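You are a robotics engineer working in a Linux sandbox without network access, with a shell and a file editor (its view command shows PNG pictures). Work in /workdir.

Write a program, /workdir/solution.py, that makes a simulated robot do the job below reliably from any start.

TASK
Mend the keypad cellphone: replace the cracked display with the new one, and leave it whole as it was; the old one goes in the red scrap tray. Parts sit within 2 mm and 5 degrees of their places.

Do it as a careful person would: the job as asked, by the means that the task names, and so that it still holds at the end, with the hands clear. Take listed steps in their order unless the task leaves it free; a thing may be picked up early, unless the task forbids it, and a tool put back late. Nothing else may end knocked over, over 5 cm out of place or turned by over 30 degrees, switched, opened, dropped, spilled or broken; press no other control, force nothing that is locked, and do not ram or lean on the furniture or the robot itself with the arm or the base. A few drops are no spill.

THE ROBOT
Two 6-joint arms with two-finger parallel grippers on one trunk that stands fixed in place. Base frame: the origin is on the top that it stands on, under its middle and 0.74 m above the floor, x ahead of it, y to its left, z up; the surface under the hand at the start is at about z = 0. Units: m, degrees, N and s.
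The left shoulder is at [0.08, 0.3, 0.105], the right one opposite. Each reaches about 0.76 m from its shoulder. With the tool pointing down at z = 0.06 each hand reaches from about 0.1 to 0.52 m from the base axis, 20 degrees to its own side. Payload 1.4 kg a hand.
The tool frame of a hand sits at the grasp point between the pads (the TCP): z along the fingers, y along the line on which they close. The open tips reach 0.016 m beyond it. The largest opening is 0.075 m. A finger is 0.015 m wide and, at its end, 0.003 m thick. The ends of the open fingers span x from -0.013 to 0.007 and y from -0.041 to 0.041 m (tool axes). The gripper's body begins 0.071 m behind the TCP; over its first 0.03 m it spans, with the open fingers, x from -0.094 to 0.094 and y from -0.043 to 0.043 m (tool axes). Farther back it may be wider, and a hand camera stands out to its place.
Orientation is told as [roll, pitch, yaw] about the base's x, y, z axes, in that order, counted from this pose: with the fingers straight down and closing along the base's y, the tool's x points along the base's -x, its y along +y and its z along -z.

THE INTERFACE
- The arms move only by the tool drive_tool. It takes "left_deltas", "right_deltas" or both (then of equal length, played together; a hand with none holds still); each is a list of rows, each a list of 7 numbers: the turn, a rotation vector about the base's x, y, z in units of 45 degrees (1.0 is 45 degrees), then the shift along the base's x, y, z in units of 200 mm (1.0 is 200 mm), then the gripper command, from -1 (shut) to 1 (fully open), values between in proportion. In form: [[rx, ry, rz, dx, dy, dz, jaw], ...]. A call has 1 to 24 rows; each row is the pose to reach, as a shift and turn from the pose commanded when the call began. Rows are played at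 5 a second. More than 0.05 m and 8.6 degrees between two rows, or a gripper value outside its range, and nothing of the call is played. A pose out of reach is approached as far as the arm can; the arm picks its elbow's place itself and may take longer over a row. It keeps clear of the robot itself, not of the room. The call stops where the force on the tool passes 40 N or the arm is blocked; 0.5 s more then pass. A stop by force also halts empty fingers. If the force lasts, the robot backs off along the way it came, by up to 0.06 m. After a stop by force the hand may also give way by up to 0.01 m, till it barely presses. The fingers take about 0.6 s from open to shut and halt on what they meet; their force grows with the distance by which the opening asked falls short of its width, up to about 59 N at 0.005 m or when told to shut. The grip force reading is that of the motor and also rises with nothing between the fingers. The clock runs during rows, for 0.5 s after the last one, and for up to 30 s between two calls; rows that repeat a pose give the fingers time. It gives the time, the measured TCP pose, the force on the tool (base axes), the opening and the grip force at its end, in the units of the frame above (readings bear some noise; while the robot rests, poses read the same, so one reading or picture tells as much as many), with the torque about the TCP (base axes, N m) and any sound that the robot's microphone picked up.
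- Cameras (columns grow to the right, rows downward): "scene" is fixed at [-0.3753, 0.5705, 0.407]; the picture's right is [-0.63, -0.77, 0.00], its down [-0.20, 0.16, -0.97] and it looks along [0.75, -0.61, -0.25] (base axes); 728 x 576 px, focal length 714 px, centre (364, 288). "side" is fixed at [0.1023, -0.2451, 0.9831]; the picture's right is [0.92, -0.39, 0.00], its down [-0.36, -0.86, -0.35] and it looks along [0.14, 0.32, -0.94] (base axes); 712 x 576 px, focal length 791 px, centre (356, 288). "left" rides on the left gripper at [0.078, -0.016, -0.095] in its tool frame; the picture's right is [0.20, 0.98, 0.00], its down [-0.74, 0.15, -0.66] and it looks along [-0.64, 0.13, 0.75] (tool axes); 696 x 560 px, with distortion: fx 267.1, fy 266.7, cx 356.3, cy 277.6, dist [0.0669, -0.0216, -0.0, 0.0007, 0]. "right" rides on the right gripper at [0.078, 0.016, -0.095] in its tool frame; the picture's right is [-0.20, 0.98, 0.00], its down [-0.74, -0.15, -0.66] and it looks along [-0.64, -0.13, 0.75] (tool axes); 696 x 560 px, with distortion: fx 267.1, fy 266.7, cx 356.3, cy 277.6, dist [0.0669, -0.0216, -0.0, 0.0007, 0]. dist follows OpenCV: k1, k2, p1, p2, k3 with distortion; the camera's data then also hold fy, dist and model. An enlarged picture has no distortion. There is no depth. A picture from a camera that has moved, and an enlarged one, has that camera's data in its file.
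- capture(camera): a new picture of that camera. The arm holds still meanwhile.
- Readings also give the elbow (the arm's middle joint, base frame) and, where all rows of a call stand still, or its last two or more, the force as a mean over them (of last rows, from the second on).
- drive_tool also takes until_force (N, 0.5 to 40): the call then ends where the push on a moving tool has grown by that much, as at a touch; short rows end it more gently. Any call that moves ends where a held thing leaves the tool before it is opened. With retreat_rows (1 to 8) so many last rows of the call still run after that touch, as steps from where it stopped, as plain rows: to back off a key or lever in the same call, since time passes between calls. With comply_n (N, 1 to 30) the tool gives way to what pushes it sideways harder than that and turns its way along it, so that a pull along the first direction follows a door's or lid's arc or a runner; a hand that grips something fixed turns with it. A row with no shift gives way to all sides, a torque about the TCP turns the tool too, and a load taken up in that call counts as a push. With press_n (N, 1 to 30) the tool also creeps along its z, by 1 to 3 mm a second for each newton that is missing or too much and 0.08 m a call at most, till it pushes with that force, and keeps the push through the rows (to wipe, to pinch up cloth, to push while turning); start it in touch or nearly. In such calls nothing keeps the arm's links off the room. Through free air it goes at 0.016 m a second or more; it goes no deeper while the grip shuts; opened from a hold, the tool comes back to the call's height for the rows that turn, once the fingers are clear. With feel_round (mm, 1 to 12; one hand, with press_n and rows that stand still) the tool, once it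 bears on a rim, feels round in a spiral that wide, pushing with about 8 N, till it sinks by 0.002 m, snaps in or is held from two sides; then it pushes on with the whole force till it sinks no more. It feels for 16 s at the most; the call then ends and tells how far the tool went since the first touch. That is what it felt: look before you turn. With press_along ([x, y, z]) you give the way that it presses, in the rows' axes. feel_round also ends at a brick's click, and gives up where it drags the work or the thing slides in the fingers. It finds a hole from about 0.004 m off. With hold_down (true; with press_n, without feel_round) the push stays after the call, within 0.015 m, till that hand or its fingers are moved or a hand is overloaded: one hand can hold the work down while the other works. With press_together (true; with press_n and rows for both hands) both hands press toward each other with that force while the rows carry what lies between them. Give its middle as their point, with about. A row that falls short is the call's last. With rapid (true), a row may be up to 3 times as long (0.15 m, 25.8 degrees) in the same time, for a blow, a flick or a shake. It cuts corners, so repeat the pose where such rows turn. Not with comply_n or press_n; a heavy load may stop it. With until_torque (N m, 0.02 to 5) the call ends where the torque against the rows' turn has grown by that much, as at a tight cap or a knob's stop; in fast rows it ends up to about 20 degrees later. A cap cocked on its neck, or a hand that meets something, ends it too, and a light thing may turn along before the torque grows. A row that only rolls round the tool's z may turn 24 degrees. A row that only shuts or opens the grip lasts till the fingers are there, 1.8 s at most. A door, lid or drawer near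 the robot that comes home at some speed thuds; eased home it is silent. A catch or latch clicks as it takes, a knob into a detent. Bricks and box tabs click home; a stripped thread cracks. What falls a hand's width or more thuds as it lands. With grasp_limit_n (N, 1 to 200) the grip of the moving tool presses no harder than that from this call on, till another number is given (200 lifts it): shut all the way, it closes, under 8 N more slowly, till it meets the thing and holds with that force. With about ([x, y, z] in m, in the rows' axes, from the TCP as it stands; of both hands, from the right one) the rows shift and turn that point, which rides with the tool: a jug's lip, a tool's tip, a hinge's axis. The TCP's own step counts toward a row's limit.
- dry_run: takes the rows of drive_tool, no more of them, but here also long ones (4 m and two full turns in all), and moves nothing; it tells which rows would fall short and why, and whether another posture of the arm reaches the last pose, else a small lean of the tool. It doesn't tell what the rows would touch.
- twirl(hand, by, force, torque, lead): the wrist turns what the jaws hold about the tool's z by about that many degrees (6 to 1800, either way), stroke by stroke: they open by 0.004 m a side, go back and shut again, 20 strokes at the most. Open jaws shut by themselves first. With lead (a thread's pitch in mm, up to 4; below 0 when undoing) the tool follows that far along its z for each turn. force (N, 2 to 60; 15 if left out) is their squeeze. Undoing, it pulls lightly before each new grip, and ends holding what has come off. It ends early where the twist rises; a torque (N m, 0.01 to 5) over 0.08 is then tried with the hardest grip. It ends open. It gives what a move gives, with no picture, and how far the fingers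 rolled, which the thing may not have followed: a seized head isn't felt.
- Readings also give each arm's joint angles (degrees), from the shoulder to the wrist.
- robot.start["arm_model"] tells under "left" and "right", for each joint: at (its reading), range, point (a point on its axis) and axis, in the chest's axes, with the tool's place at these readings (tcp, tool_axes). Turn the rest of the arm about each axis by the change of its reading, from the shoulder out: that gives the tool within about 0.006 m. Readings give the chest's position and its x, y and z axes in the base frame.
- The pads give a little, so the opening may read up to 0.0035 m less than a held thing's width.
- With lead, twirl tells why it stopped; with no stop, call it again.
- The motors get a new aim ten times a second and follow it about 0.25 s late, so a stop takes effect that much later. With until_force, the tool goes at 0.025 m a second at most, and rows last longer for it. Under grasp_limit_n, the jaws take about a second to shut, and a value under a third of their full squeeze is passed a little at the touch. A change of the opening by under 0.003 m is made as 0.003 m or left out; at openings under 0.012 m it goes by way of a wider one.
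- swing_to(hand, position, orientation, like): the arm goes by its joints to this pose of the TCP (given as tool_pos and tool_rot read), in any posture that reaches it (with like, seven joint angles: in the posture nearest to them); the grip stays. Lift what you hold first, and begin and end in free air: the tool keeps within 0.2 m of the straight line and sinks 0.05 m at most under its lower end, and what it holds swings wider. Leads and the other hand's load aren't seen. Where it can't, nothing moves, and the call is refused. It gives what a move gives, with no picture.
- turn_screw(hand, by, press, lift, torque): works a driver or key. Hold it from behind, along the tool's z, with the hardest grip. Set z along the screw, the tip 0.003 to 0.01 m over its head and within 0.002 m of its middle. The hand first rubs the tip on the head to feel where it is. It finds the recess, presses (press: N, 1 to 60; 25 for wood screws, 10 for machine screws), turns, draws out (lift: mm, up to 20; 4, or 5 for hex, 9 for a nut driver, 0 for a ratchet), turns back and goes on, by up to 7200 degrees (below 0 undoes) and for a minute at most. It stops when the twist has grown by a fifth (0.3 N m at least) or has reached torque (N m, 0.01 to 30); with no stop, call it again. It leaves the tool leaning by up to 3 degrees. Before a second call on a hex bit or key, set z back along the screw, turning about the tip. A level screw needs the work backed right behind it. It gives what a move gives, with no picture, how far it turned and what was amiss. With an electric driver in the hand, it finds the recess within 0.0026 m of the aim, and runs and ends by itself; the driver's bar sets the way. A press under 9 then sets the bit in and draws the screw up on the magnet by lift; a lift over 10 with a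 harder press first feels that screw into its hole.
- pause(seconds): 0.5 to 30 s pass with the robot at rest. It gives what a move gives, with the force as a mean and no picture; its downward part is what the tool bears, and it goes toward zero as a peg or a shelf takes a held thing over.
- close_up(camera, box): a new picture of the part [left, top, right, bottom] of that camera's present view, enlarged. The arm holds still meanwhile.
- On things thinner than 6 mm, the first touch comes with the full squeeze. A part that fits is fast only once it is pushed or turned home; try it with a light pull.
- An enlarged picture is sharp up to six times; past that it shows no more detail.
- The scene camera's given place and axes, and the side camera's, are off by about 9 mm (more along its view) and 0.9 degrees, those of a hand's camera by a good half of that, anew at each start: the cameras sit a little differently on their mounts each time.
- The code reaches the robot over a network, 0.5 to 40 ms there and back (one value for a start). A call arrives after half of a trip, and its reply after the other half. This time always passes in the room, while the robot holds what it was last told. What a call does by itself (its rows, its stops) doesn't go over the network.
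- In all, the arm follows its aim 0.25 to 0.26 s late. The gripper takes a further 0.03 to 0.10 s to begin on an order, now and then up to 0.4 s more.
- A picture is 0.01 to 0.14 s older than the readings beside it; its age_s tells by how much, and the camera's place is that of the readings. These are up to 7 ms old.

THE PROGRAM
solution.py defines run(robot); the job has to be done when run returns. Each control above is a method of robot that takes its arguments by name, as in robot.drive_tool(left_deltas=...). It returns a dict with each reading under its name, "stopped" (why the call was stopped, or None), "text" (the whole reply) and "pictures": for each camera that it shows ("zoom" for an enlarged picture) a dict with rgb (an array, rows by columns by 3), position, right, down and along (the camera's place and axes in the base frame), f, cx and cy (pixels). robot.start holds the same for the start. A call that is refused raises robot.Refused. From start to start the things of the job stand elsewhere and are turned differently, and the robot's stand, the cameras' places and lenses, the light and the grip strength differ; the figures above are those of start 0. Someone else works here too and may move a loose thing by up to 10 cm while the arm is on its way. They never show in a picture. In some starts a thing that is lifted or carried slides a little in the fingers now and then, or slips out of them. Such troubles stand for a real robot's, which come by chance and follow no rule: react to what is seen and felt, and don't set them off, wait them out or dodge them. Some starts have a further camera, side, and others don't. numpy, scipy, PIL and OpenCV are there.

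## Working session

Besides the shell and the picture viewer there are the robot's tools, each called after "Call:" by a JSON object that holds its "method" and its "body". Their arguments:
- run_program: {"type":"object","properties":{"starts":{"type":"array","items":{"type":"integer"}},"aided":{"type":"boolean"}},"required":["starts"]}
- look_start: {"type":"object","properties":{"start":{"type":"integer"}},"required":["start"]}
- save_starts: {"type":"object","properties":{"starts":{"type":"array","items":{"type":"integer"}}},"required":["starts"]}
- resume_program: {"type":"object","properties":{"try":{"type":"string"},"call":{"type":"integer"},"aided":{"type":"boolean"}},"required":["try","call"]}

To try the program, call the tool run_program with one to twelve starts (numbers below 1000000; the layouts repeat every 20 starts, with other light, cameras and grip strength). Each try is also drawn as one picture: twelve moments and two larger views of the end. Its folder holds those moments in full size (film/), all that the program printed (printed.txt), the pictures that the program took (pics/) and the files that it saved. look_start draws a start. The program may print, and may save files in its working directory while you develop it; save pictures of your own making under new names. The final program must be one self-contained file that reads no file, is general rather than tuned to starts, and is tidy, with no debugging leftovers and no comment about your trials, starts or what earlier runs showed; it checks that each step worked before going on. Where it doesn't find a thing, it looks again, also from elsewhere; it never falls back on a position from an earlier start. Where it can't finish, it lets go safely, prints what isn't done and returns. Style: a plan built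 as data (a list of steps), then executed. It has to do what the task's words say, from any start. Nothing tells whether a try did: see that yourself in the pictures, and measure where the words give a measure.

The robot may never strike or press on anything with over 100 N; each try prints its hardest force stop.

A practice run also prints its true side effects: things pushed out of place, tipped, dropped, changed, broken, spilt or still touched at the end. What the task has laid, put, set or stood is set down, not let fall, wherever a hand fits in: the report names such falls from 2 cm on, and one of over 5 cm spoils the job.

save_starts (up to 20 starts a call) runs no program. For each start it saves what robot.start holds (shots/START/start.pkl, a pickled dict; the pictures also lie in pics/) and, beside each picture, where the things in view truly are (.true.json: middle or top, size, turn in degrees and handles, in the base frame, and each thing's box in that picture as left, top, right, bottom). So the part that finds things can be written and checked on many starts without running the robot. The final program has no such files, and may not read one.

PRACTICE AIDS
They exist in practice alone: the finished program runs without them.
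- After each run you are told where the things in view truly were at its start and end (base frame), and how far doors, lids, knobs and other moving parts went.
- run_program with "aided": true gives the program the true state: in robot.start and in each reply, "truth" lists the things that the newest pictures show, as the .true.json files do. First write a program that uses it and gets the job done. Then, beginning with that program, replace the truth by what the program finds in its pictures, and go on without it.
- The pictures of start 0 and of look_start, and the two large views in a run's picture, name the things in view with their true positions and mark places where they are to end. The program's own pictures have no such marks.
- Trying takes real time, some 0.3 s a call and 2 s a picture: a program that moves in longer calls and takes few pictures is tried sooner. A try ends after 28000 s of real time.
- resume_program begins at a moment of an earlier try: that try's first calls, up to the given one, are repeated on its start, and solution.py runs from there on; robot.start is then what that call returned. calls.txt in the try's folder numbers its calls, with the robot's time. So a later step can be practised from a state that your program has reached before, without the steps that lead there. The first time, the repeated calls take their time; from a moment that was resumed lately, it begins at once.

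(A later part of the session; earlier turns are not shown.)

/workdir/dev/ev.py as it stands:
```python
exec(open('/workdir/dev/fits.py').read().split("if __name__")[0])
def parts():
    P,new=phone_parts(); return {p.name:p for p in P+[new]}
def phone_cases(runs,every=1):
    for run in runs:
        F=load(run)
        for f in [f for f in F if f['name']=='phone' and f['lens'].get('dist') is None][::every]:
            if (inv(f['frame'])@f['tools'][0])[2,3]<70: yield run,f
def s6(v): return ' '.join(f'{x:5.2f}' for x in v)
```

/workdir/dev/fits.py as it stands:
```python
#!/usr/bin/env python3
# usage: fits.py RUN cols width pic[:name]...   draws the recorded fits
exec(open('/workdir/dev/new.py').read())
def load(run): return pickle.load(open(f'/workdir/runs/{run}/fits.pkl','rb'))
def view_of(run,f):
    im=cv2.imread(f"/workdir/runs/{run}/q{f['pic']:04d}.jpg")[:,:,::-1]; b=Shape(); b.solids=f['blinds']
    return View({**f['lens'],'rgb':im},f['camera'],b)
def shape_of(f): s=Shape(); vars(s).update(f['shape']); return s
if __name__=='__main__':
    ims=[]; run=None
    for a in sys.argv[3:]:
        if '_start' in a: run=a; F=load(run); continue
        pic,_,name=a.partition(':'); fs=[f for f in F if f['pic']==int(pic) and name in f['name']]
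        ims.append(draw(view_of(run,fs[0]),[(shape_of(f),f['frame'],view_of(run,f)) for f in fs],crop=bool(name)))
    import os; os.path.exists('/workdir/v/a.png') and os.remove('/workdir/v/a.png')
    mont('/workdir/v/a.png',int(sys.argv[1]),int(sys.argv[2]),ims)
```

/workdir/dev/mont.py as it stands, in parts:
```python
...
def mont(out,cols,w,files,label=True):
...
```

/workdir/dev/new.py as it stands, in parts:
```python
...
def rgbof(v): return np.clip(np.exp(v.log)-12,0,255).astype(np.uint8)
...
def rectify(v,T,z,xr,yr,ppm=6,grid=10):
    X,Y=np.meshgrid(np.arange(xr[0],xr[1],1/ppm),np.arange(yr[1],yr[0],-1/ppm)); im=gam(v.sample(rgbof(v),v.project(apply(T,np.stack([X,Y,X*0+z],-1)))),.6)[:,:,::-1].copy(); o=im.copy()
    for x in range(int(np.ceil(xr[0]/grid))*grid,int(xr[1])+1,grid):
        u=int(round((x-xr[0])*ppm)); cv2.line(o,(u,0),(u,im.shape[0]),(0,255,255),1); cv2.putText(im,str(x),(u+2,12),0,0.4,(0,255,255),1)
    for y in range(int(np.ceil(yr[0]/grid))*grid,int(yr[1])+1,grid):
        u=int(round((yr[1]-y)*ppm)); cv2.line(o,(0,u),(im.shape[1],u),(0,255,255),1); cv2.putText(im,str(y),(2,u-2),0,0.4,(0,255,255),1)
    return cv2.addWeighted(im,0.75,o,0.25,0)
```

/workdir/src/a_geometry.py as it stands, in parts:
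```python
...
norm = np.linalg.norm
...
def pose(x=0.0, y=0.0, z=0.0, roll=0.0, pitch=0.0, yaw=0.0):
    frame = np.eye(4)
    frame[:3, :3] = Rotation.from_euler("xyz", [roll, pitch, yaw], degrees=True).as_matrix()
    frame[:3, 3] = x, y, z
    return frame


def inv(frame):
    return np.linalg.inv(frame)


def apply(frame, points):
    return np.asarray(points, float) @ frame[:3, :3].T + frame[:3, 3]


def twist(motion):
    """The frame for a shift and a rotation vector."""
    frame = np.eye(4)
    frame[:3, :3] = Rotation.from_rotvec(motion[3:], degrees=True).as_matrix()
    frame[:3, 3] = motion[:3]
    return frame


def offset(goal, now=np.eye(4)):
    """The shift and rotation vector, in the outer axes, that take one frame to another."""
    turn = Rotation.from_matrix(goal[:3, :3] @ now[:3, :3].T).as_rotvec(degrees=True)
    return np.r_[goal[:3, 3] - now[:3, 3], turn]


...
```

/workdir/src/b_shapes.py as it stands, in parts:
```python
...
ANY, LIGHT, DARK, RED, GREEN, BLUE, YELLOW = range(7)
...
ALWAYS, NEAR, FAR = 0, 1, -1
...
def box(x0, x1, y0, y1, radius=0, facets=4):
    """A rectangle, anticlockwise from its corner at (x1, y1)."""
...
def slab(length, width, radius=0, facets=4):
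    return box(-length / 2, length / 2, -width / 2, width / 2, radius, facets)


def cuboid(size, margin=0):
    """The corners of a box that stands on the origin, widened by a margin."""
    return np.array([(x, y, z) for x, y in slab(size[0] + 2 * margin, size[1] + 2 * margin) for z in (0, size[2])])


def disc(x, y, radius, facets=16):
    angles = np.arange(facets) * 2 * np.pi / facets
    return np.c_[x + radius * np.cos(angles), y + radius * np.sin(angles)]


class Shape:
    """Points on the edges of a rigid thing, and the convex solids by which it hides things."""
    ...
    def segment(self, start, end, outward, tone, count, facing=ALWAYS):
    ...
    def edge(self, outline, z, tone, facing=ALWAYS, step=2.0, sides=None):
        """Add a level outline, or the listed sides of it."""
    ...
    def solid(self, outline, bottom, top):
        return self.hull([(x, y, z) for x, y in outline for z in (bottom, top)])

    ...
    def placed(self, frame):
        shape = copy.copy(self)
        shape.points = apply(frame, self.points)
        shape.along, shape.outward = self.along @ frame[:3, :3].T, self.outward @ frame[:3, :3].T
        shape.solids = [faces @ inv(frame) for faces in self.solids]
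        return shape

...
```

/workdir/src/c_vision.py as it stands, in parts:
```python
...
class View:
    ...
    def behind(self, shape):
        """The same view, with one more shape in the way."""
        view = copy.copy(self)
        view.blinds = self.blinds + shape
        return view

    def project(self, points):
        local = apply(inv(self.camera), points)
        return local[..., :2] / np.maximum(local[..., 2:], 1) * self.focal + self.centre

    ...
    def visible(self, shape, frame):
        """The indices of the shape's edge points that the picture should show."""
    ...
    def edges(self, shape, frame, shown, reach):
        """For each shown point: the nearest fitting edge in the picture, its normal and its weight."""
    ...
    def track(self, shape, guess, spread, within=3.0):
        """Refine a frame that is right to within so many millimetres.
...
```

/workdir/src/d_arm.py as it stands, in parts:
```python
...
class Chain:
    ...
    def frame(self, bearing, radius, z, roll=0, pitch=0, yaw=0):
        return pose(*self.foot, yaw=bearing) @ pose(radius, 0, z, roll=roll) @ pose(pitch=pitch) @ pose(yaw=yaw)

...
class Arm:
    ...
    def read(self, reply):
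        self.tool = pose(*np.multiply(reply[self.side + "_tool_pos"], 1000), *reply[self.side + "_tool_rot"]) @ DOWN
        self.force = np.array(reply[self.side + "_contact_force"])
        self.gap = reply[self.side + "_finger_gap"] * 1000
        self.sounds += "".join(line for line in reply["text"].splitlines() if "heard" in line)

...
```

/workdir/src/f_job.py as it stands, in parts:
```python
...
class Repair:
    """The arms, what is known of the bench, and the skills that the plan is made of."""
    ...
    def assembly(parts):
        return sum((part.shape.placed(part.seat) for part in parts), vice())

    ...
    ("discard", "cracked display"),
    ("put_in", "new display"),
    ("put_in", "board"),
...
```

View /workdir/v/a.png

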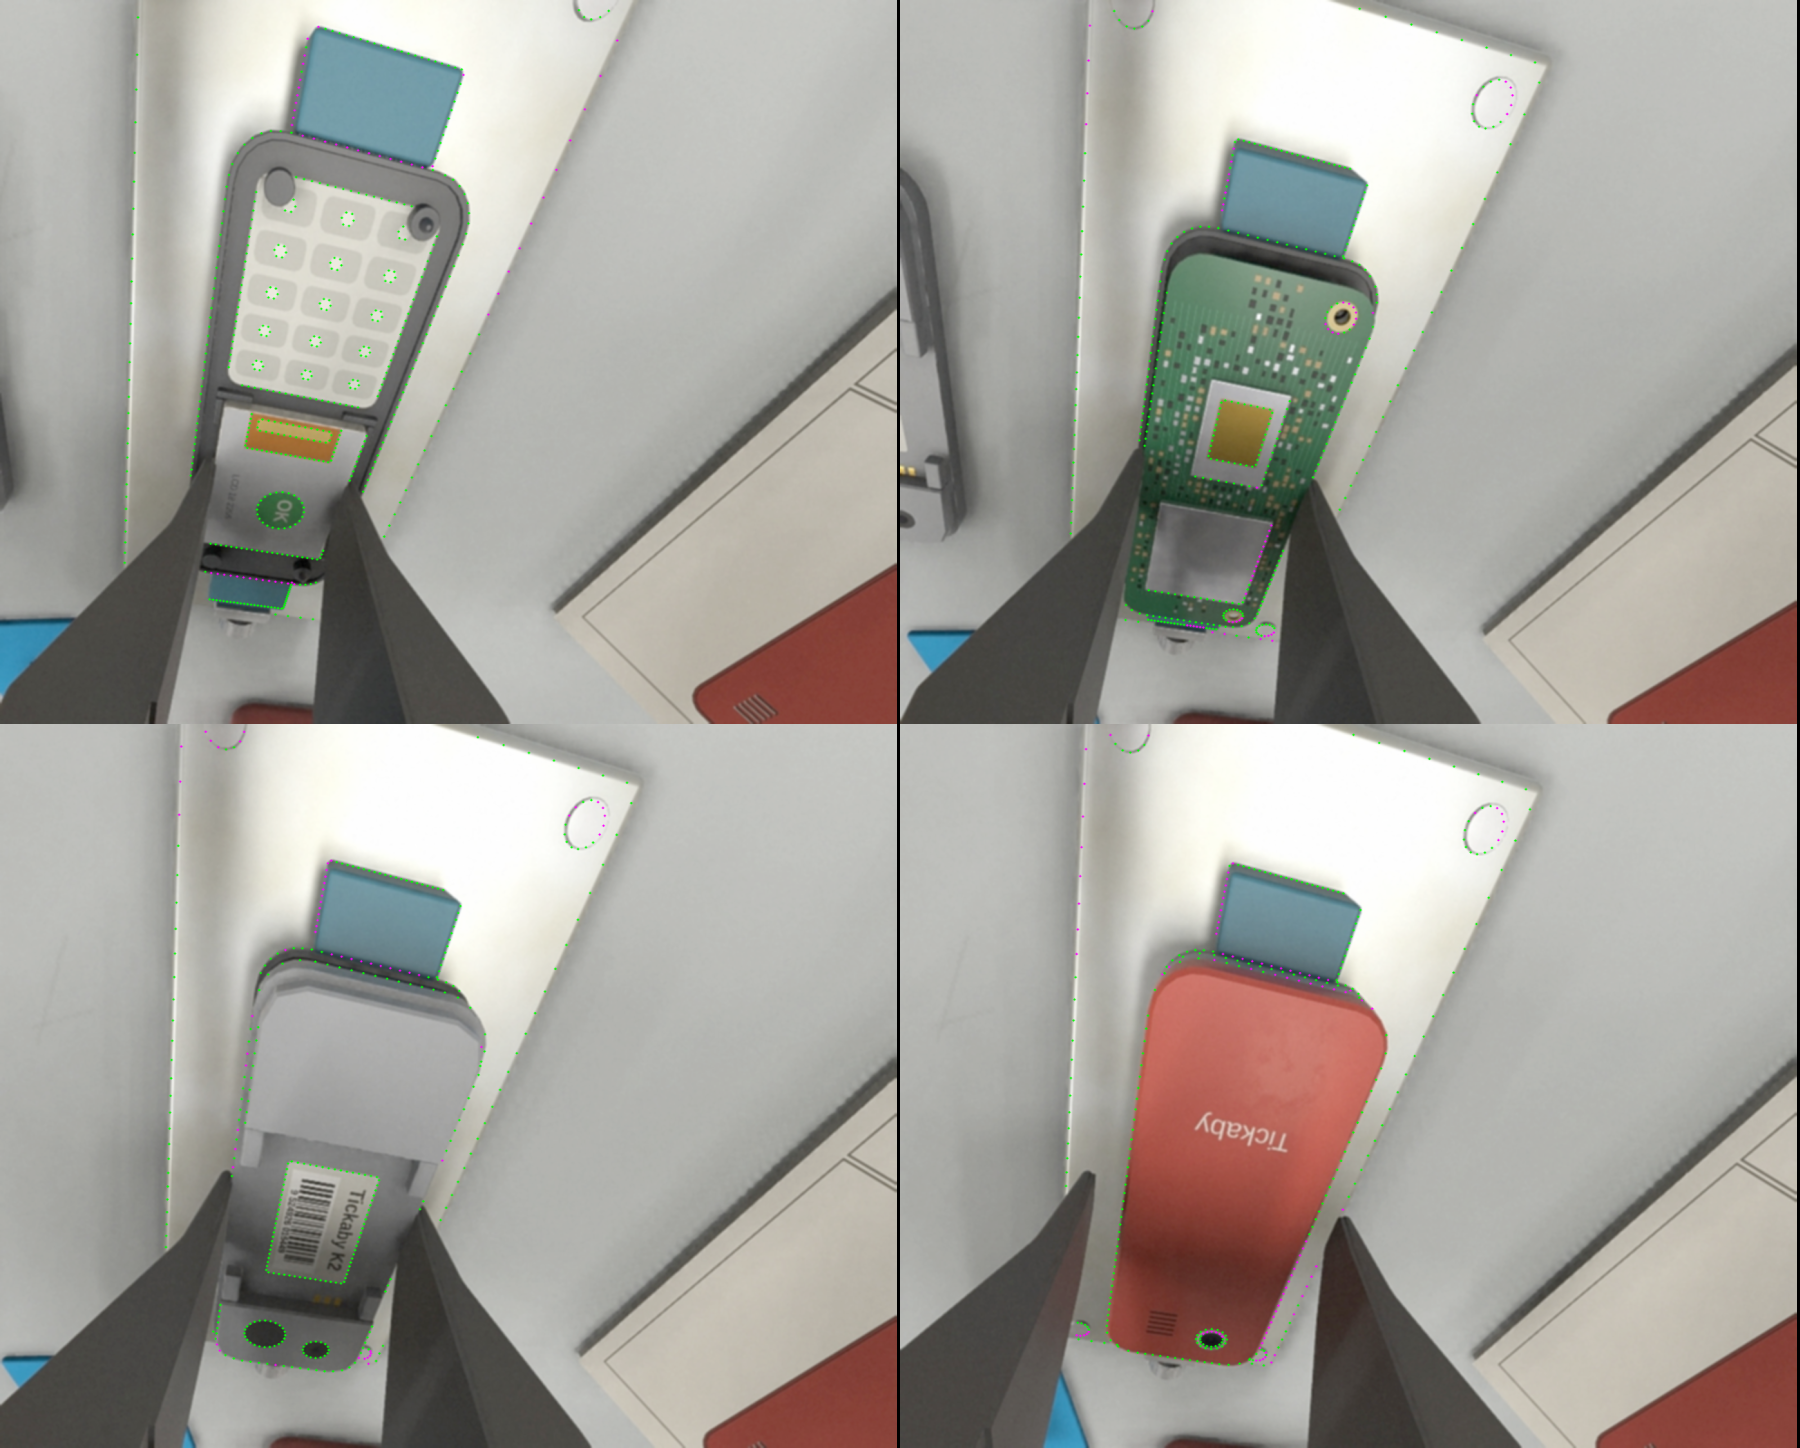

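```bash
cd /workdir; cat > dev/seat.py <<'EOF'
exec(open('/workdir/dev/ev.py').read())
RUNS=[a for a in sys.argv[1:] if '_start' in a] or ['013_start0','013_start6','013_start11','013_start13','012_start0','012_start6','012_start11']
def seated_cases():
    for run in RUNS:
        for f in load(run):
            if f['name']=='phone' and f['lens'].get('dist') is None and f['step'].startswith(('put_aside','discard')) and not f['held'][0] and f['inside'] and f['step'].endswith(f['inside'][-1]):
                P=parts(); top=P[f['inside'][-1]]
                h=(inv(f['frame']@top.seat@top.grip)@f['tools'][0])[:3,3]
                if norm(h)<14: yield run,f,top,[P[n] for n in f['inside'][:-1]]
def evaluate(verbose=True,rng=np.random.default_rng(0)):
    out={}
    for run,f,top,rest in CASES:
        v=f['v']; whole=v.track(Repair.assembly(rest+[top]),f['frame'],CLOSE)
        for k in range(2):
            j=lambda: twist(rng.normal(0,1,6)*[.7,.7,.7,.3,.3,.3])
            a=v.track(top.shape,whole.frame@top.seat@j(),CLOSE)
            b=v.behind(top.shape.placed(a.frame)).track(Repair.assembly(rest),whole.frame@j(),CLOSE)
            out.setdefault(top.name,{}).setdefault(run,[]).append(np.r_[offset(inv(b.frame@top.seat)@a.frame),a.share,b.share])
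    for n,d in out.items():
        A=np.concatenate(list(d.values())); M=np.array([np.median(x,0) for x in d.values()]); W=np.concatenate([np.array(x)-np.median(x,0) for x in d.values()])
        print(f'{n:16s} n{len(A):3d} mean',s6(M.mean(0)),'| between',s6(M.std(0)[:6]),'| within',s6(W.std(0)[:6]))
    return out
CASES=list(seated_cases())
for c in CASES: c[1]['v']=view_of(c[0],c[1])
if __name__=='__main__': evaluate()
EOF
time python3 dev/seat.py
```

```text
cracked display  n 56 mean -0.12  0.05  0.27  0.46 -0.22 -0.02  0.95  0.85 | between  0.20  0.11  0.27  0.17  0.25  0.04 | within  0.16  0.11  0.21  0.10  0.14  0.04
real	0m9.380s
user	0m9.288s
sys	0m0.268s
```

```bash
cd /workdir; sed -i "s/f\['step'\].endswith/f['step'].strip().endswith/" dev/seat.py; time python3 dev/seat.py
```

```text
back cover       n 46 mean  0.16  0.07 -0.83  0.61 -0.08  0.07  0.81  0.64 | between  0.38  0.13  0.47  0.19  0.30  0.06 | within  0.74  0.07  0.30  0.38  0.45  0.07
battery          n 48 mean  0.08 -0.12  0.47  0.69  0.21  0.26  0.86  0.72 | between  0.10  0.08  0.14  0.09  0.18  0.08 | within  0.36  0.05  0.16  0.09  0.20  0.07
chassis          n 44 mean -0.58 -0.11  0.52  0.67  0.13 -0.04  0.93  0.68 | between  0.22  0.09  0.24  0.11  0.11  0.02 | within  0.66  0.07  0.22  0.17  0.41  0.09
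board            n 62 mean  0.02  0.13  0.17  1.68  0.06 -0.02  0.79  0.74 | between  0.45  0.03  0.51  0.88  0.45  0.03 | within  0.83  0.19  0.97  0.81  0.58  0.12
cracked display  n 56 mean -0.12  0.04  0.27  0.48 -0.21 -0.03  0.95  0.85 | between  0.21  0.13  0.29  0.17  0.25  0.04 | within  0.14  0.11  0.19  0.09  0.12  0.04
real	0m37.759s
user	0m37.354s
sys	0m0.547s
```

```bash
cd /workdir; cat > /tmp/a.py <<'EOF'
__name__='x'
exec(open('/workdir/dev/seat.py').read())
ims=[];seen=set()
for run,f,top,rest in CASES[::-1]:
    if top.name in('chassis','board') and (run,top.name) not in seen and run.startswith('013'):
        seen.add((run,top.name)); v=f['v']; w=v.track(Repair.assembly(rest+[top]),f['frame'],CLOSE)
        ims.append(rectify(v,w.frame,5.8,(-100,-25),(-52,52),ppm=6,grid=200))
mont('v/a.png',4,450,ims)
EOF
python3 /tmp/a.py
```

```text
(no output)
```

View /workdir/v/a.png

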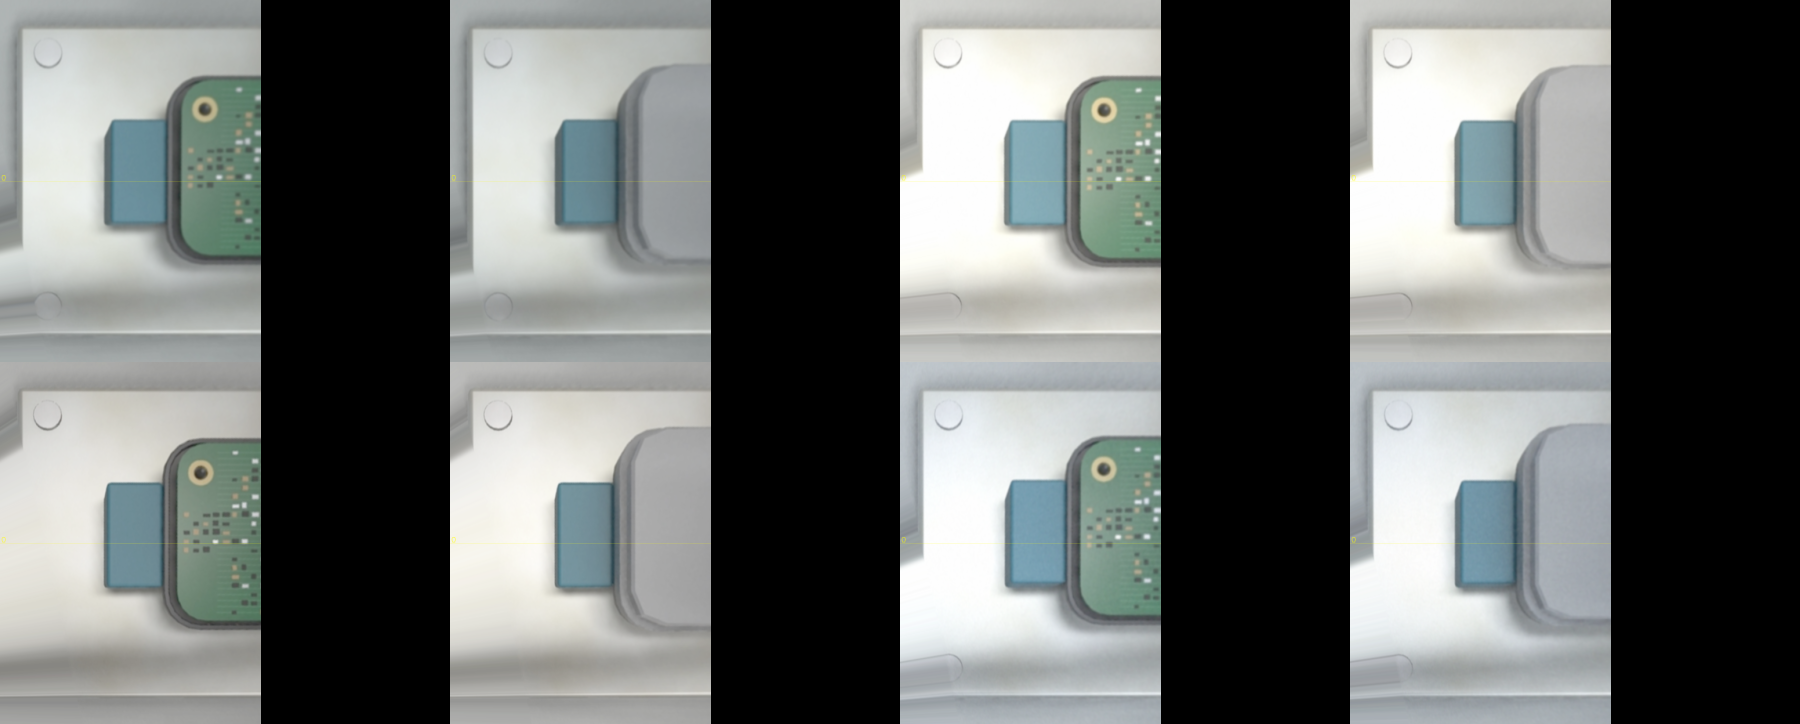

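```bash
cd /workdir; cat > /tmp/a.py <<'EOF'
__name__='x'
exec(open('/workdir/dev/seat.py').read())
ims=[];seen=set()
for run,f,top,rest in CASES[::-1]:
    if top.name in('chassis','board','back cover') and (run,top.name) not in seen and run in('013_start0','013_start6'):
        seen.add((run,top.name)); v=f['v']; w=v.track(Repair.assembly(rest+[top]),f['frame'],CLOSE)
        uv=v.project(apply(w.frame,cuboid((130,54,36))+(-8,0,4))); a=np.maximum(uv.min(0),0).astype(int); b=uv.max(0).astype(int)
        ims.append(cv2.resize(gam(rgbof(v),.8)[a[1]:b[1],a[0]:b[0],::-1],None,fx=3,fy=3,interpolation=cv2.INTER_CUBIC)); print(v.size,v.focal,ims[-1].shape)
h=min(i.shape[0] for i in ims); ims=[cv2.resize(i,None,fx=1000/i.shape[0],fy=1000/i.shape[0],interpolation=cv2.INTER_AREA)[:1000] for i in ims]
cv2.imwrite('v/a.png',np.hstack(ims[:3]))
EOF
python3 /tmp/a.py
```

```text
[696 562] 404.9 (1362, 921, 3)
[696 562] 407.1 (1362, 918, 3)
[696 562] 413.7 (1317, 888, 3)
[696 562] 417.2 (1275, 897, 3)
[696 562] 418.4 (1275, 882, 3)
[696 562] 427.6 (1272, 864, 3)
```

View /workdir/v/a.png

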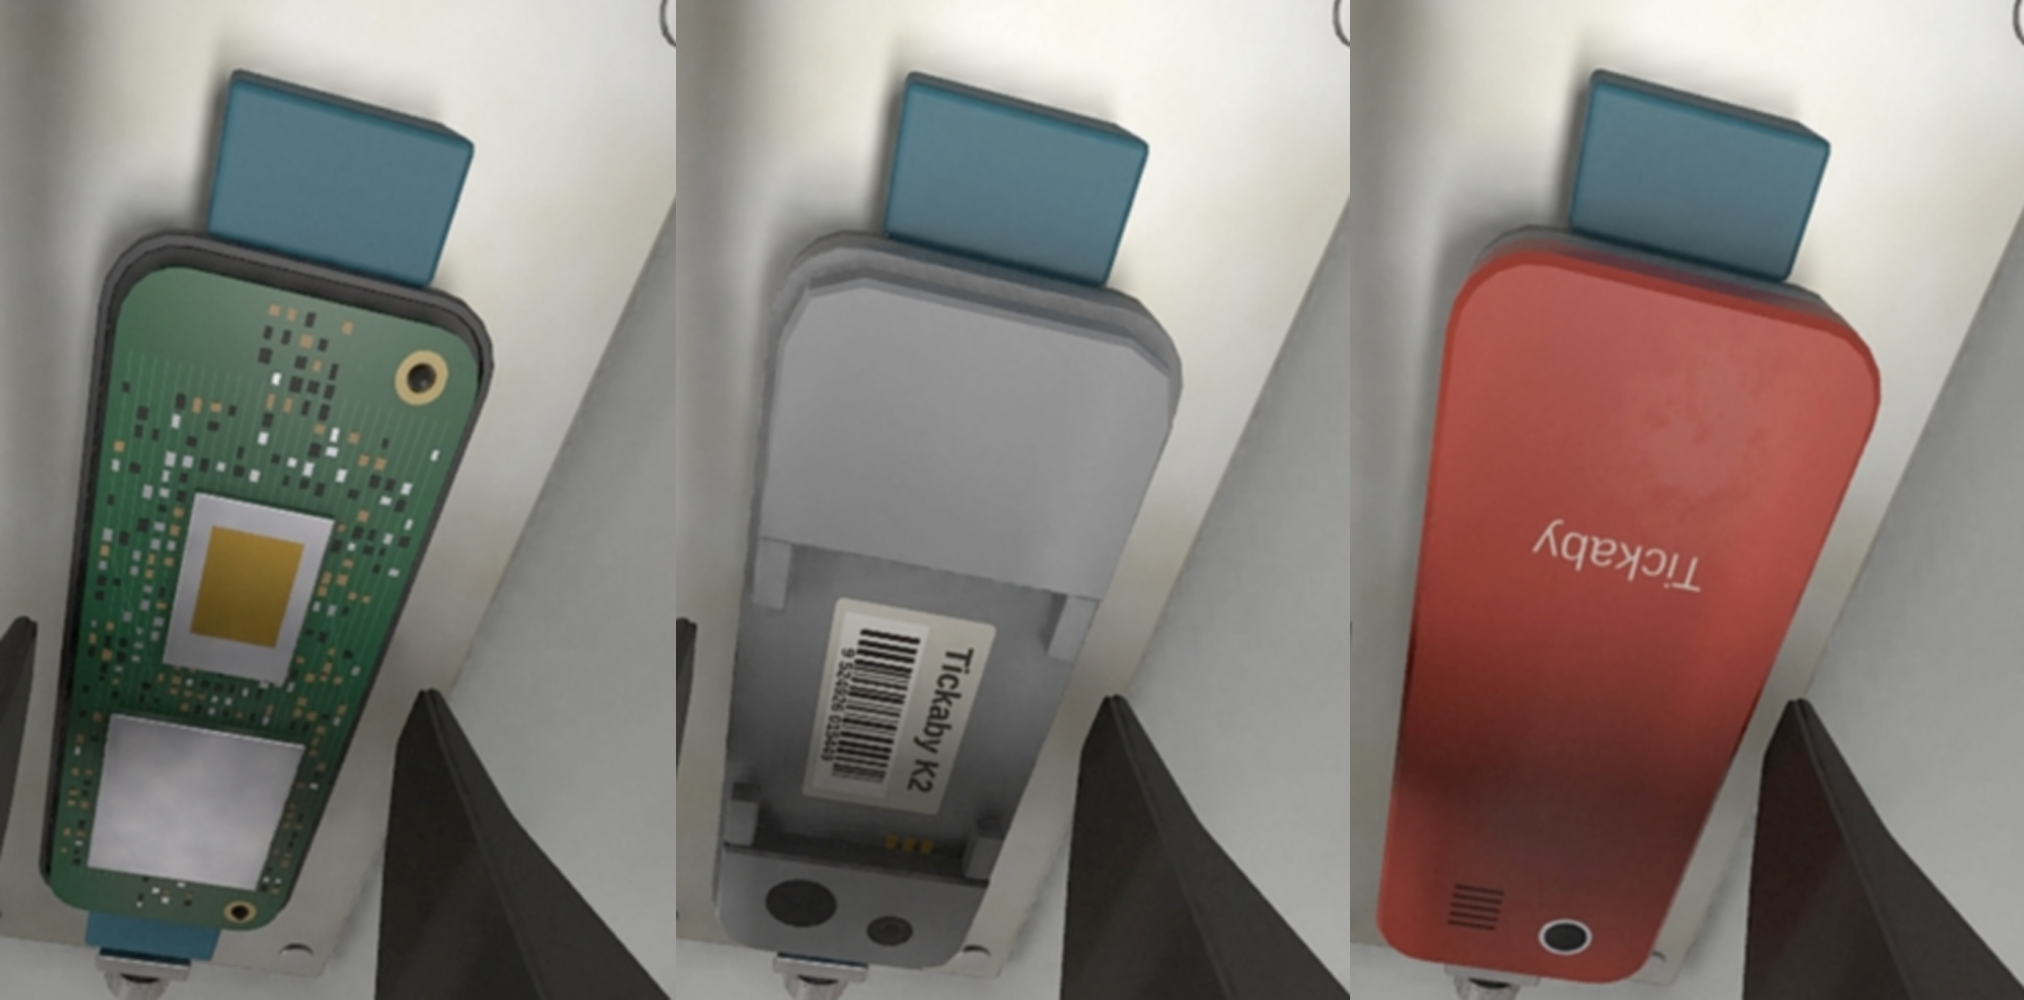

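```bash
cd /workdir; cat > dev/pshapes.py <<'EOF'
PAR={}
def P(k,v): return PAR.setdefault(k,v)
def vice():
    shape = Shape().edge(box(P('p.x0',-93.6),P('p.x1',93.6),P('p.y0',-43.7),P('p.y1',43.7)), P('p.z',5.8), LIGHT, step=2.5).solid(slab(100, 36), 6, 22)
    for x, y in itertools.product((-1,1), (-1,1)):
        shape.edge(disc(x*P('b.x',86), y*P('b.y',36), P('b.r',3.9), 12), P('b.z',7), LIGHT)
    fixed, moving = box(P('j.x0',-69.6), P('j.x1',-56), P('j.y0',-12.9), P('j.y1',12.9)), box(56, P('k.x1',69.9), P('k.y0',-12.9), P('k.y1',12.9))
    shape.edge(fixed, P('j.z',22.9), BLUE, step=1.2).edge(box(P('j.b',-70),-56,-13,13), P('j.zb',6.2), DARK, NEAR, step=1, sides=[1])
    shape.edge(moving, P('j.z',22.9), BLUE, FAR, sides=(0, 2, 3))
    shape.solid(box(-70,-55,-13,13),6,22.9).solid(box(55,70,-13,13),6,22.9)
    shape.solid(box(74, 100, -11, 11), 6, 21).solid(slab(111.6, 46.6, 9), 22, 23)
    rim=box(P('s.x0',-56),P('s.x1',56),P('s.y0',-23.5),P('s.y1',23.5), 9)
    shape.edge(rim, P('s.z',24.1), DARK, FAR).edge(rim, P('s.zb',21.9), DARK, NEAR)
    shape.edge(box(P('y.x0',-50), P('y.x1',-8), P('y.y0',-18), P('y.y1',18), 3), P('y.z',23.9), LIGHT, step=1.5, sides=(4, 9, 14, 19))
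    for x, y in itertools.product(P('y.d',-45.5)+8*np.arange(5), (-11.5, 0, 11.5)):
        shape.edge(disc(x, y, P('y.r',1.35), 6), P('y.z',23.9), LIGHT)
    for x, y in itertools.product((-48, 48), (-14, 14)):
        shape.solid(disc(x, y, 3.5, 8), 23, 27)
    return shape
def display(new):
    z=P('d.z',3.9)
    shape = Shape().edge(box(P('d.x0',-22),P('d.x1',22),P('d.y0',-17.5),P('d.y1',17.5)), z, ANY, FAR, step=1.5).solid(slab(44, 35), 0, 3.7)
    shape.edge(box(P('d.o0',-22), P('d.o1',-12), -P('d.oy',11), P('d.oy',11)), z, YELLOW, step=1.2, sides=(0, 2, 3))
    shape.edge(box(P('d.l0',-20.5), P('d.l1',-17.4), -P('d.ly',9), P('d.ly',9)), z, LIGHT, step=1.5)
    if new:
        return shape.edge(disc(P('d.gx',6), P('d.gy',2), P('d.gr',6.5), 24), z, GREEN)
    for angle in (45, -45):
        shape += Shape().edge(slab(23, P('d.cw',1.8)), z, RED, sides=(0, 2)).placed(pose(P('d.cx',5), P('d.cy',1), yaw=angle))
    return shape
def board():
    z=P('g.z',0.8); t=P('g.t',2.7)
    shape = Shape().edge(box(P('g.x0',-53.85),P('g.x1',53.85),P('g.y0',-21.35),P('g.y1',21.35), 7.5), z, ANY).solid(slab(107.7, 42.7, 7.5), 0, 0.7)
    shape.edge(box(P('g.a0',6.1), P('g.a1',39.9), P('g.a2',-14.9), P('g.a3',14.9)), t, LIGHT, step=1.5).edge(box(P('g.b0',-29.9), P('g.b1',-4.2), P('g.b2',-8.9), P('g.b3',8.9)), t, LIGHT, step=1.5)
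    shape.edge(box(P('g.c0',-26), P('g.c1',-10.1), P('g.c2',-5.9), P('g.c3',5.9)), t, YELLOW, step=1.5)
    for x in (-48, 48):
        shape.edge(disc(x, 14, P('g.r',3.2)), z, LIGHT)
    return shape
def chassis():
    t=P('c.t',12.4); w=P('c.w',7.1)
    body=box(P('c.x0',-55.9),P('c.x1',55.9),P('c.y0',-23.4),P('c.y1',23.4), 9)
    shape = Shape().edge(body, P('c.b',0.1), ANY, NEAR, 2.5).edge(body, w, ANY, FAR, 2.5).edge(body, w, LIGHT, NEAR, 2.5).solid(body,0.1,7)
    rim = box(P('c.r0',-54.3),P('c.r1',54.3),P('c.r2',-21.8),P('c.r3',21.8), 7.5, 2)
    a,b=P('c.a',-24.5),P('c.e',29.5)
    for end in ([(a, PAR['c.r3']), *rim[3:9], (a, PAR['c.r2'])], [(b, PAR['c.r2']), *rim[9:], *rim[:3], (b, PAR['c.r3'])]):
        shape.edge(end, t, ANY, FAR, step=2.5, sides=range(7)).edge(end, t, LIGHT, NEAR, sides=range(7)).edge(end, t, LIGHT, sides=[7]).solid(end, 7, 12.2)
    for x, y in itertools.product((-24.5, 19), (-22, 17.4)):
        shape.solid(box(x, x + 10, y, y + 4.6), 7, 12.2)
    shape.edge(box(P('c.l0',-15.5), P('c.l1',20.5), P('c.l2',-11), P('c.l3',11)), P('c.lz',7.1), LIGHT, step=1.5)
    return shape.edge(disc(P('c.px',44), P('c.py',8), P('c.pr',4)), P('c.pz',12.6), DARK).edge(disc(P('c.qx',40), P('c.qy',-8), P('c.qr',6), 24), P('c.pz',12.6), DARK)
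def battery():
    z=P('t.z',5.3)
    label = box(P('t.x0',-26.2), P('t.x1',21.4), P('t.y0',-16.85), P('t.y1',16.85))
    shape = Shape().edge(label, z, LIGHT, FAR, step=1.5, sides=(0, 1, 2)).edge(label, z, LIGHT, step=1, sides=[3])
    shape.edge(box(P('t.q0',-22.5), -13.5, P('t.q2',-13.4), -4.4), z, DARK, step=1, sides=(1, 2))
    for y in (5, 8, 11):
        shape.edge(box(P('t.c0',23.5), P('t.c1',26.5), y - 0.9, y + 0.9), z, YELLOW, step=1.5)
    return shape.solid(slab(53, 34), 0, 5.1)
def cover():
    body=box(P('v.x0',-56.5),P('v.x1',56.5),P('v.y0',-24),P('v.y1',24),9.5); z=P('v.z',7.2)
    shape = Shape().edge(body, P('v.t',6.4), RED, FAR, 2.5).edge(body, P('v.b',0), RED, NEAR, 2.5, sides=(4,14)).solid(body,0,6.3)
    shape.edge(box(P('v.i0',-55.5),P('v.i1',55.5),P('v.i2',-23),P('v.i3',23),8.5), P('v.iz',7), LIGHT, NEAR, 2.5)
    for x in P('v.s',35)+P('v.sp',2.2)*np.arange(5):
        shape.segment((x-0.4,-12,z),(x-0.4,-4,z),(-1,0,0),DARK,3)
    return shape.edge(disc(P('v.lx',44), P('v.ly',8), P('v.lr',4.8)), z, BLUE).edge(disc(P('v.lx',44), P('v.ly',8), P('v.ls',3.6)), z, DARK)
EOF
cat > dev/bundle.py <<'EOF'
__name__='x'
exec(open('/workdir/dev/seat.py').read()); exec(open('/workdir/dev/pshapes.py').read())
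import os
if os.path.exists('v/par.json'): PAR.update(json.load(open('v/par.json')))
def models():
    Q=parts(); order=['cracked display','board','chassis','battery','back cover']; M={}
    for n,p in Q.items(): M[n]=p.shape
    for k in range(6):
        M[tuple(order[:k])]=Repair.assembly([Q[n] for n in order[:k]])
        if k: M[('new display',*order[1:k])]=Repair.assembly([Q[n] for n in ['new display']+order[1:k]])
    return M
def multi(v,m,T,n=5,rng=np.random.default_rng(0)):
    return max([v.track(m,T@twist(rng.normal(0,1,6)*[.8,.4,.8,.4,.4,.2]*(k>0)),CLOSE) for k in range(n)],key=lambda f:f.share)
def gather(runs):
    obs=[]
    for run in runs:
        last=None
        for f in load(run):
            if f['lens'].get('dist') is not None or f['share']<0.6: continue
            if f['name']=='phone':
                if f['step'].startswith('put_in') and len(f['inside'])>1: continue
                key=tuple(f['inside'])
            elif f['name'] in parts(): key=f['name']
            else: continue
            sig=(key,f['step'],round((inv(f['frame'])@f['tools'][0])[2,3]/6),bool(f['held'][0]))
            if sig in [o['sig'] for o in obs if o['run']==run]: continue
            obs.append(dict(run=run,pic=f['pic'],key=key,T=f['frame'],f=f,sig=sig))
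    return obs
def bundle(obs,free,its=3,reach=3,prior=0.5):
    P0={k:PAR[k] for k in free}
    for it in range(its):
        M=models(); D={}
        for k in free:
            PAR[k]+=1e-4; N=models(); PAR[k]-=1e-4
            for key in M:
                d=(N[key].points-M[key].points)/1e-4 if len(N[key].points)==len(M[key].points) else 0*M[key].points
                D.setdefault(key,[]).append(d)
        D={k:np.stack(d,-1) for k,d in D.items()}; H=np.eye(len(free))/prior**2; g=np.array([PAR[k]-P0[k] for k in free])/prior**2; rs=[]
        for o in obs:
            v=view_of(o['run'],o['f']); m=M[o['key']]; fit=multi(v,m,o['T'],4 if it==0 else 2); T=o['T']=fit.frame; o['share']=fit.share
            if fit.share<0.6: continue
            i=v.visible(m,T); tg,n,w=v.edges(m,T,i,reach); S=inv(v.camera)@T; L=apply(S,m.points[i]); ray=L[:,:2]/L[:,2:]
            r=((ray*v.focal+v.centre-tg)*n).sum(1); pull=(np.c_[n,-(ray*n).sum(1)]*v.focal/L[:,2:])@S[:3,:3]
            A=np.c_[pull,np.radians(np.cross(m.points[i],pull))]; B=np.einsum('ij,ijk->ik',pull,D[o['key']][i]); w=w/(1+(r/0.8)**2)**2*0.3
            AA=A.T@(A*w[:,None])+np.eye(6)*1e-3; AB=A.T@(B*w[:,None]); H+=B.T@(B*w[:,None])-AB.T@np.linalg.solve(AA,AB); g+=B.T@(w*r)-AB.T@np.linalg.solve(AA,A.T@(w*r)); rs.append(fit.share)
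        st=np.linalg.solve(H,g)
        for k,s in zip(free,st): PAR[k]-=s
        print(it,len(rs),np.mean(rs).round(3),abs(st).max().round(2),flush=True)
    return dict(zip(free,np.sqrt(np.diag(np.linalg.inv(H)))))
EOF
cat > /tmp/a.py <<'EOF'
exec(open('/workdir/dev/bundle.py').read())
evaluate()
obs=gather(['013_start0','013_start6','013_start11','013_start13']); print(len(obs)); models(); P0=dict(PAR)
fixed='y.z y.d j.x1 s.x1'.split()
sd=bundle(obs,[k for k in PAR if k not in fixed],its=4)
print('  '.join(f'{k} {PAR[k]:.2f}({PAR[k]-P0[k]:+.2f})' for k in sd)); json.dump(PAR,open('v/par.json','w'))
evaluate()
EOF
time python3 /tmp/a.py
```

```text
back cover       n 46 mean  0.30  0.19 -0.72  0.46 -0.24  0.05  0.81  0.70 | between  0.09  0.15  0.38  0.18  0.19  0.03 | within  0.44  0.08  0.39  0.40  0.40  0.05
battery          n 48 mean  0.02 -0.09  0.41  0.67  0.04  0.18  0.86  0.75 | between  0.05  0.08  0.12  0.12  0.21  0.08 | within  0.08  0.06  0.13  0.10  0.06  0.06
chassis          n 44 mean -0.14 -0.01  0.25  0.46  0.66 -0.02  0.92  0.67 | between  0.13  0.09  0.53  0.17  0.52  0.07 | within  0.44  0.09  0.39  0.21  0.48  0.07
board            n 62 mean  0.07  0.16  0.11  1.35 -0.16 -0.05  0.79  0.74 | between  0.39  0.03  0.44  0.69  0.46  0.02 | within  0.58  0.19  0.95  0.93  0.55  0.12
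cracked display  n 56 mean -0.06  0.03  0.21  0.53 -0.25 -0.07  0.95  0.85 | between  0.20  0.13  0.27  0.19  0.27  0.04 | within  0.15  0.10  0.22  0.21  0.14  0.06
262
0 262 0.84 0.94
1 262 0.913 0.22
2 262 0.93 0.16
3 262 0.934 0.11
p.x0 -93.36(+0.24)  p.x1 93.83(+0.23)  p.y0 -44.09(-0.39)  p.y1 43.58(-0.12)  p.z 4.81(-0.99)  b.x 86.03(+0.03)  b.y 35.96(-0.04)  b.r 3.85(-0.05)  b.z 6.98(-0.02)  j.x0 -69.97(-0.37)  j.y0 -13.08(-0.18)  j.y1 12.73(-0.17)  k.x1 69.51(-0.39)  k.y0 -12.90(+0.00)  k.y1 12.60(-0.30)  j.z 23.13(+0.23)  j.b -69.99(+0.01)  j.zb 6.87(+0.67)  s.x0 -56.10(-0.10)  s.y0 -23.52(-0.02)  s.y1 23.56(+0.06)  s.z 23.64(-0.46)  s.zb 22.00(+0.10)  y.x0 -50.03(-0.03)  y.x1 -8.00(-0.00)  y.y0 -18.08(-0.08)  y.y1 18.04(+0.04)  y.r 1.36(+0.01)  d.z 3.81(-0.09)  d.x0 -21.91(+0.09)  d.x1 22.08(+0.08)  d.y0 -17.58(-0.08)  d.y1 17.62(+0.12)  d.o0 -22.00(-0.00)  d.o1 -12.00(+0.00)  d.oy 11.00(+0.00)  d.l0 -20.53(-0.03)  d.l1 -17.42(-0.02)  d.ly 9.09(+0.09)  d.cw 1.52(-0.28)  d.cx 5.16(+0.16)  d.cy 1.01(+0.01)  g.z 1.04(+0.24)  g.t 2.77(+0.07)  g.x0 -53.63(+0.22)  g.x1 53.46(-0.39)  g.y0 -21.08(+0.27)  g.y1 20.97(-0.38)  g.a0 5.93(-0.17)  g.a1 40.05(+0.15)  g.a2 -15.06(-0.16)  g.a3 15.05(+0.15)  g.b0 -30.12(-0.22)  g.b1 -4.12(+0.08)  g.b2 -9.08(-0.18)  g.b3 8.92(+0.02)  g.c0 -25.91(+0.09)  g.c1 -10.20(-0.10)  g.c2 -5.91(-0.01)  g.c3 5.82(-0.08)  g.r 3.07(-0.13)  c.t 12.09(-0.31)  c.w 6.93(-0.17)  c.x0 -56.10(-0.20)  c.x1 56.12(+0.22)  c.y0 -23.35(+0.05)  c.y1 23.50(+0.10)  c.b 0.24(+0.14)  c.r0 -54.50(-0.20)  c.r1 54.27(-0.03)  c.r2 -21.83(-0.03)  c.r3 21.81(+0.01)  c.a -24.71(-0.21)  c.e 29.19(-0.31)  c.l0 -15.59(-0.09)  c.l1 20.52(+0.02)  c.l2 -10.98(+0.02)  c.l3 11.14(+0.14)  c.lz 7.09(-0.01)  c.px 43.88(-0.12)  c.py 8.03(+0.03)  c.pr 3.89(-0.11)  c.pz 12.70(+0.10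)  c.qx 39.89(-0.11)  c.qy -7.95(+0.05)  c.qr 5.89(-0.11)  t.z 5.69(+0.39)  t.x0 -26.20(-0.00)  t.x1 21.31(-0.09)  t.y0 -16.98(-0.13)  t.y1 16.77(-0.08)  t.q0 -22.59(-0.09)  t.q2 -13.48(-0.08)  t.c0 23.55(+0.05)  t.c1 26.47(-0.03)  v.x0 -56.63(-0.13)  v.x1 56.60(+0.10)  v.y0 -23.84(+0.16)  v.y1 23.84(-0.16)  v.z 7.37(+0.17)  v.t 5.96(-0.44)  v.b -0.01(-0.01)  v.i0 -55.41(+0.09)  v.i1 55.50(-0.00)  v.i2 -22.77(+0.23)  v.i3 23.24(+0.24)  v.iz 6.94(-0.06)  v.s 35.04(+0.04)  v.sp 2.19(-0.01)  v.lx 43.56(-0.44)  v.ly 7.94(-0.06)  v.lr 4.78(-0.02)  v.ls 3.47(-0.13)  d.gx 6.11(+0.11)  d.gy 2.05(+0.05)  d.gr 6.48(-0.02)
back cover       n 46 mean  0.42  0.15 -1.08  0.05 -0.33  0.02  0.81  0.86 | between  0.09  0.08  0.30  0.08  0.05  0.03 | within  0.61  0.05  0.22  0.34  0.36  0.03
battery          n 48 mean  0.03 -0.04  0.21  0.09 -0.13  0.16  0.85  0.87 | between  0.11  0.10  0.17  0.10  0.17  0.09 | within  0.06  0.04  0.11  0.07  0.08  0.06
chassis          n 44 mean -0.17 -0.06  0.11  0.06  0.20 -0.03  0.93  0.84 | between  0.03  0.06  0.19  0.10  0.06  0.02 | within  0.44  0.05  0.15  0.17  0.26  0.05
board            n 62 mean  0.04  0.17  0.01  1.59  0.08 -0.05  0.78  0.87 | between  0.30  0.03  0.45  1.15  0.37  0.03 | within  0.95  0.34  1.50  1.11  0.77  0.21
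cracked display  n 56 mean -0.13  0.04  0.12  0.01 -0.05 -0.01  0.95  0.91 | between  0.23  0.14  0.30  0.05  0.31  0.04 | within  0.15  0.10  0.20  0.06  0.14  0.03
real	5m57.220s
user	7m21.480s
sys	0m1.196s
```

```bash
cd /workdir; python3 - <<'EOF'
s=open('dev/seat.py').read()
s=s.replace("    out={}\n    for run,f,top,rest in CASES:\n","    out={}; Q=parts()\n    for run,f,top,rest in CASES:\n        top=Q[top.name]; rest=[Q[r.name] for r in rest]\n")
s=s.replace("whole=v.track(Repair.assembly(rest+[top]),f['frame'],CLOSE)","whole=f.get('whole') or max([v.track(Repair.assembly(rest+[top]),f['frame']@twist(rng.normal(0,1,6)*[.8,.4,.8,.4,.4,.2]),CLOSE) for _ in range(4)],key=lambda x:x.share); f['whole']=whole")
s=s.replace("[.7,.7,.7,.3,.3,.3]","J").replace("def evaluate(verbose=True,","def evaluate(J=np.array([.7,.7,.7,.3,.3,.3]),")
s=s.replace("a.share,b.share])","a.share,b.share,norm(offset(a.frame,whole.frame@top.seat)[:3])>.7,norm(offset(b.frame@top.seat,whole.frame@top.seat)[:3])>.7])").replace("M.mean(0)),","np.r_[M.mean(0)[:8],A.mean(0)[8:]]),")
open('dev/seat.py','w').write(s)
EOF
cat > /tmp/a.py <<'EOF'
exec(open('/workdir/dev/bundle.py').read())
evaluate(); evaluate(np.array([1.5,1.5,1.5,.6,.6,.6]))
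EOF
export OMP_NUM_THREADS=1 OPENBLAS_NUM_THREADS=1; time python3 /tmp/a.py
```

```text
back cover       n 46 mean  0.03  0.00 -0.05 -0.04  0.04  0.00  0.87  0.86  0.02  0.02 | between  0.03  0.07  0.22  0.17  0.04  0.03 | within  0.26  0.02  0.08  0.10  0.10  0.01
battery          n 48 mean  0.16  0.09 -0.26  0.12 -0.19  0.20  0.86  0.87  0.02  0.00 | between  0.10  0.08  0.12  0.10  0.14  0.08 | within  0.05  0.02  0.10  0.06  0.06  0.05
chassis          n 44 mean  0.02 -0.08 -0.05 -0.03  0.13 -0.05  0.92  0.84  0.02  0.00 | between  0.01  0.04  0.13  0.07  0.06  0.01 | within  0.29  0.12  0.37  0.09  0.22  0.14
board            n 62 mean -0.02 -0.04  0.01  0.22 -0.03 -0.03  0.96  0.87  0.00  0.02 | between  0.07  0.04  0.01  0.18  0.01  0.02 | within  0.18  0.01  0.04  0.07  0.04  0.01
cracked display  n 56 mean  0.16  0.05 -0.26 -0.01 -0.15 -0.04  0.99  0.91  0.00  0.00 | between  0.13  0.09  0.18  0.10  0.21  0.03 | within  0.10  0.10  0.14  0.08  0.09  0.04
back cover       n 46 mean  0.03  0.00 -0.05 -0.02  0.04  0.00  0.86  0.85  0.09  0.22 | between  0.03  0.07  0.22  0.15  0.04  0.02 | within  1.27  0.54  0.33  0.50  0.45  0.03
battery          n 48 mean  0.17  0.09 -0.25  0.10 -0.20  0.17  0.85  0.87  0.23  0.15 | between  0.12  0.07  0.12  0.11  0.13  0.08 | within  1.56  1.18  0.65  0.30  0.72  0.20
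chassis          n 44 mean  0.02 -0.09 -0.05 -0.03  0.13 -0.06  0.92  0.83  0.14  0.20 | between  0.01  0.04  0.14  0.08  0.05  0.02 | within  1.16  0.16  0.68  0.38  0.51  0.19
board            n 62 mean -0.01 -0.04  0.03  0.22 -0.01 -0.04  0.94  0.87  0.29  0.23 | between  0.08  0.03  0.03  0.22  0.03  0.02 | within  1.53  0.96  1.89  0.87  1.01  0.17
cracked display  n 56 mean  0.15  0.06 -0.24 -0.04 -0.15 -0.04  0.99  0.91  0.25  0.11 | between  0.13  0.10  0.18  0.09  0.20  0.02 | within  1.53  1.36  0.73  0.44  0.46  0.20
real	1m41.069s
user	1m40.411s
sys	0m0.557s
```

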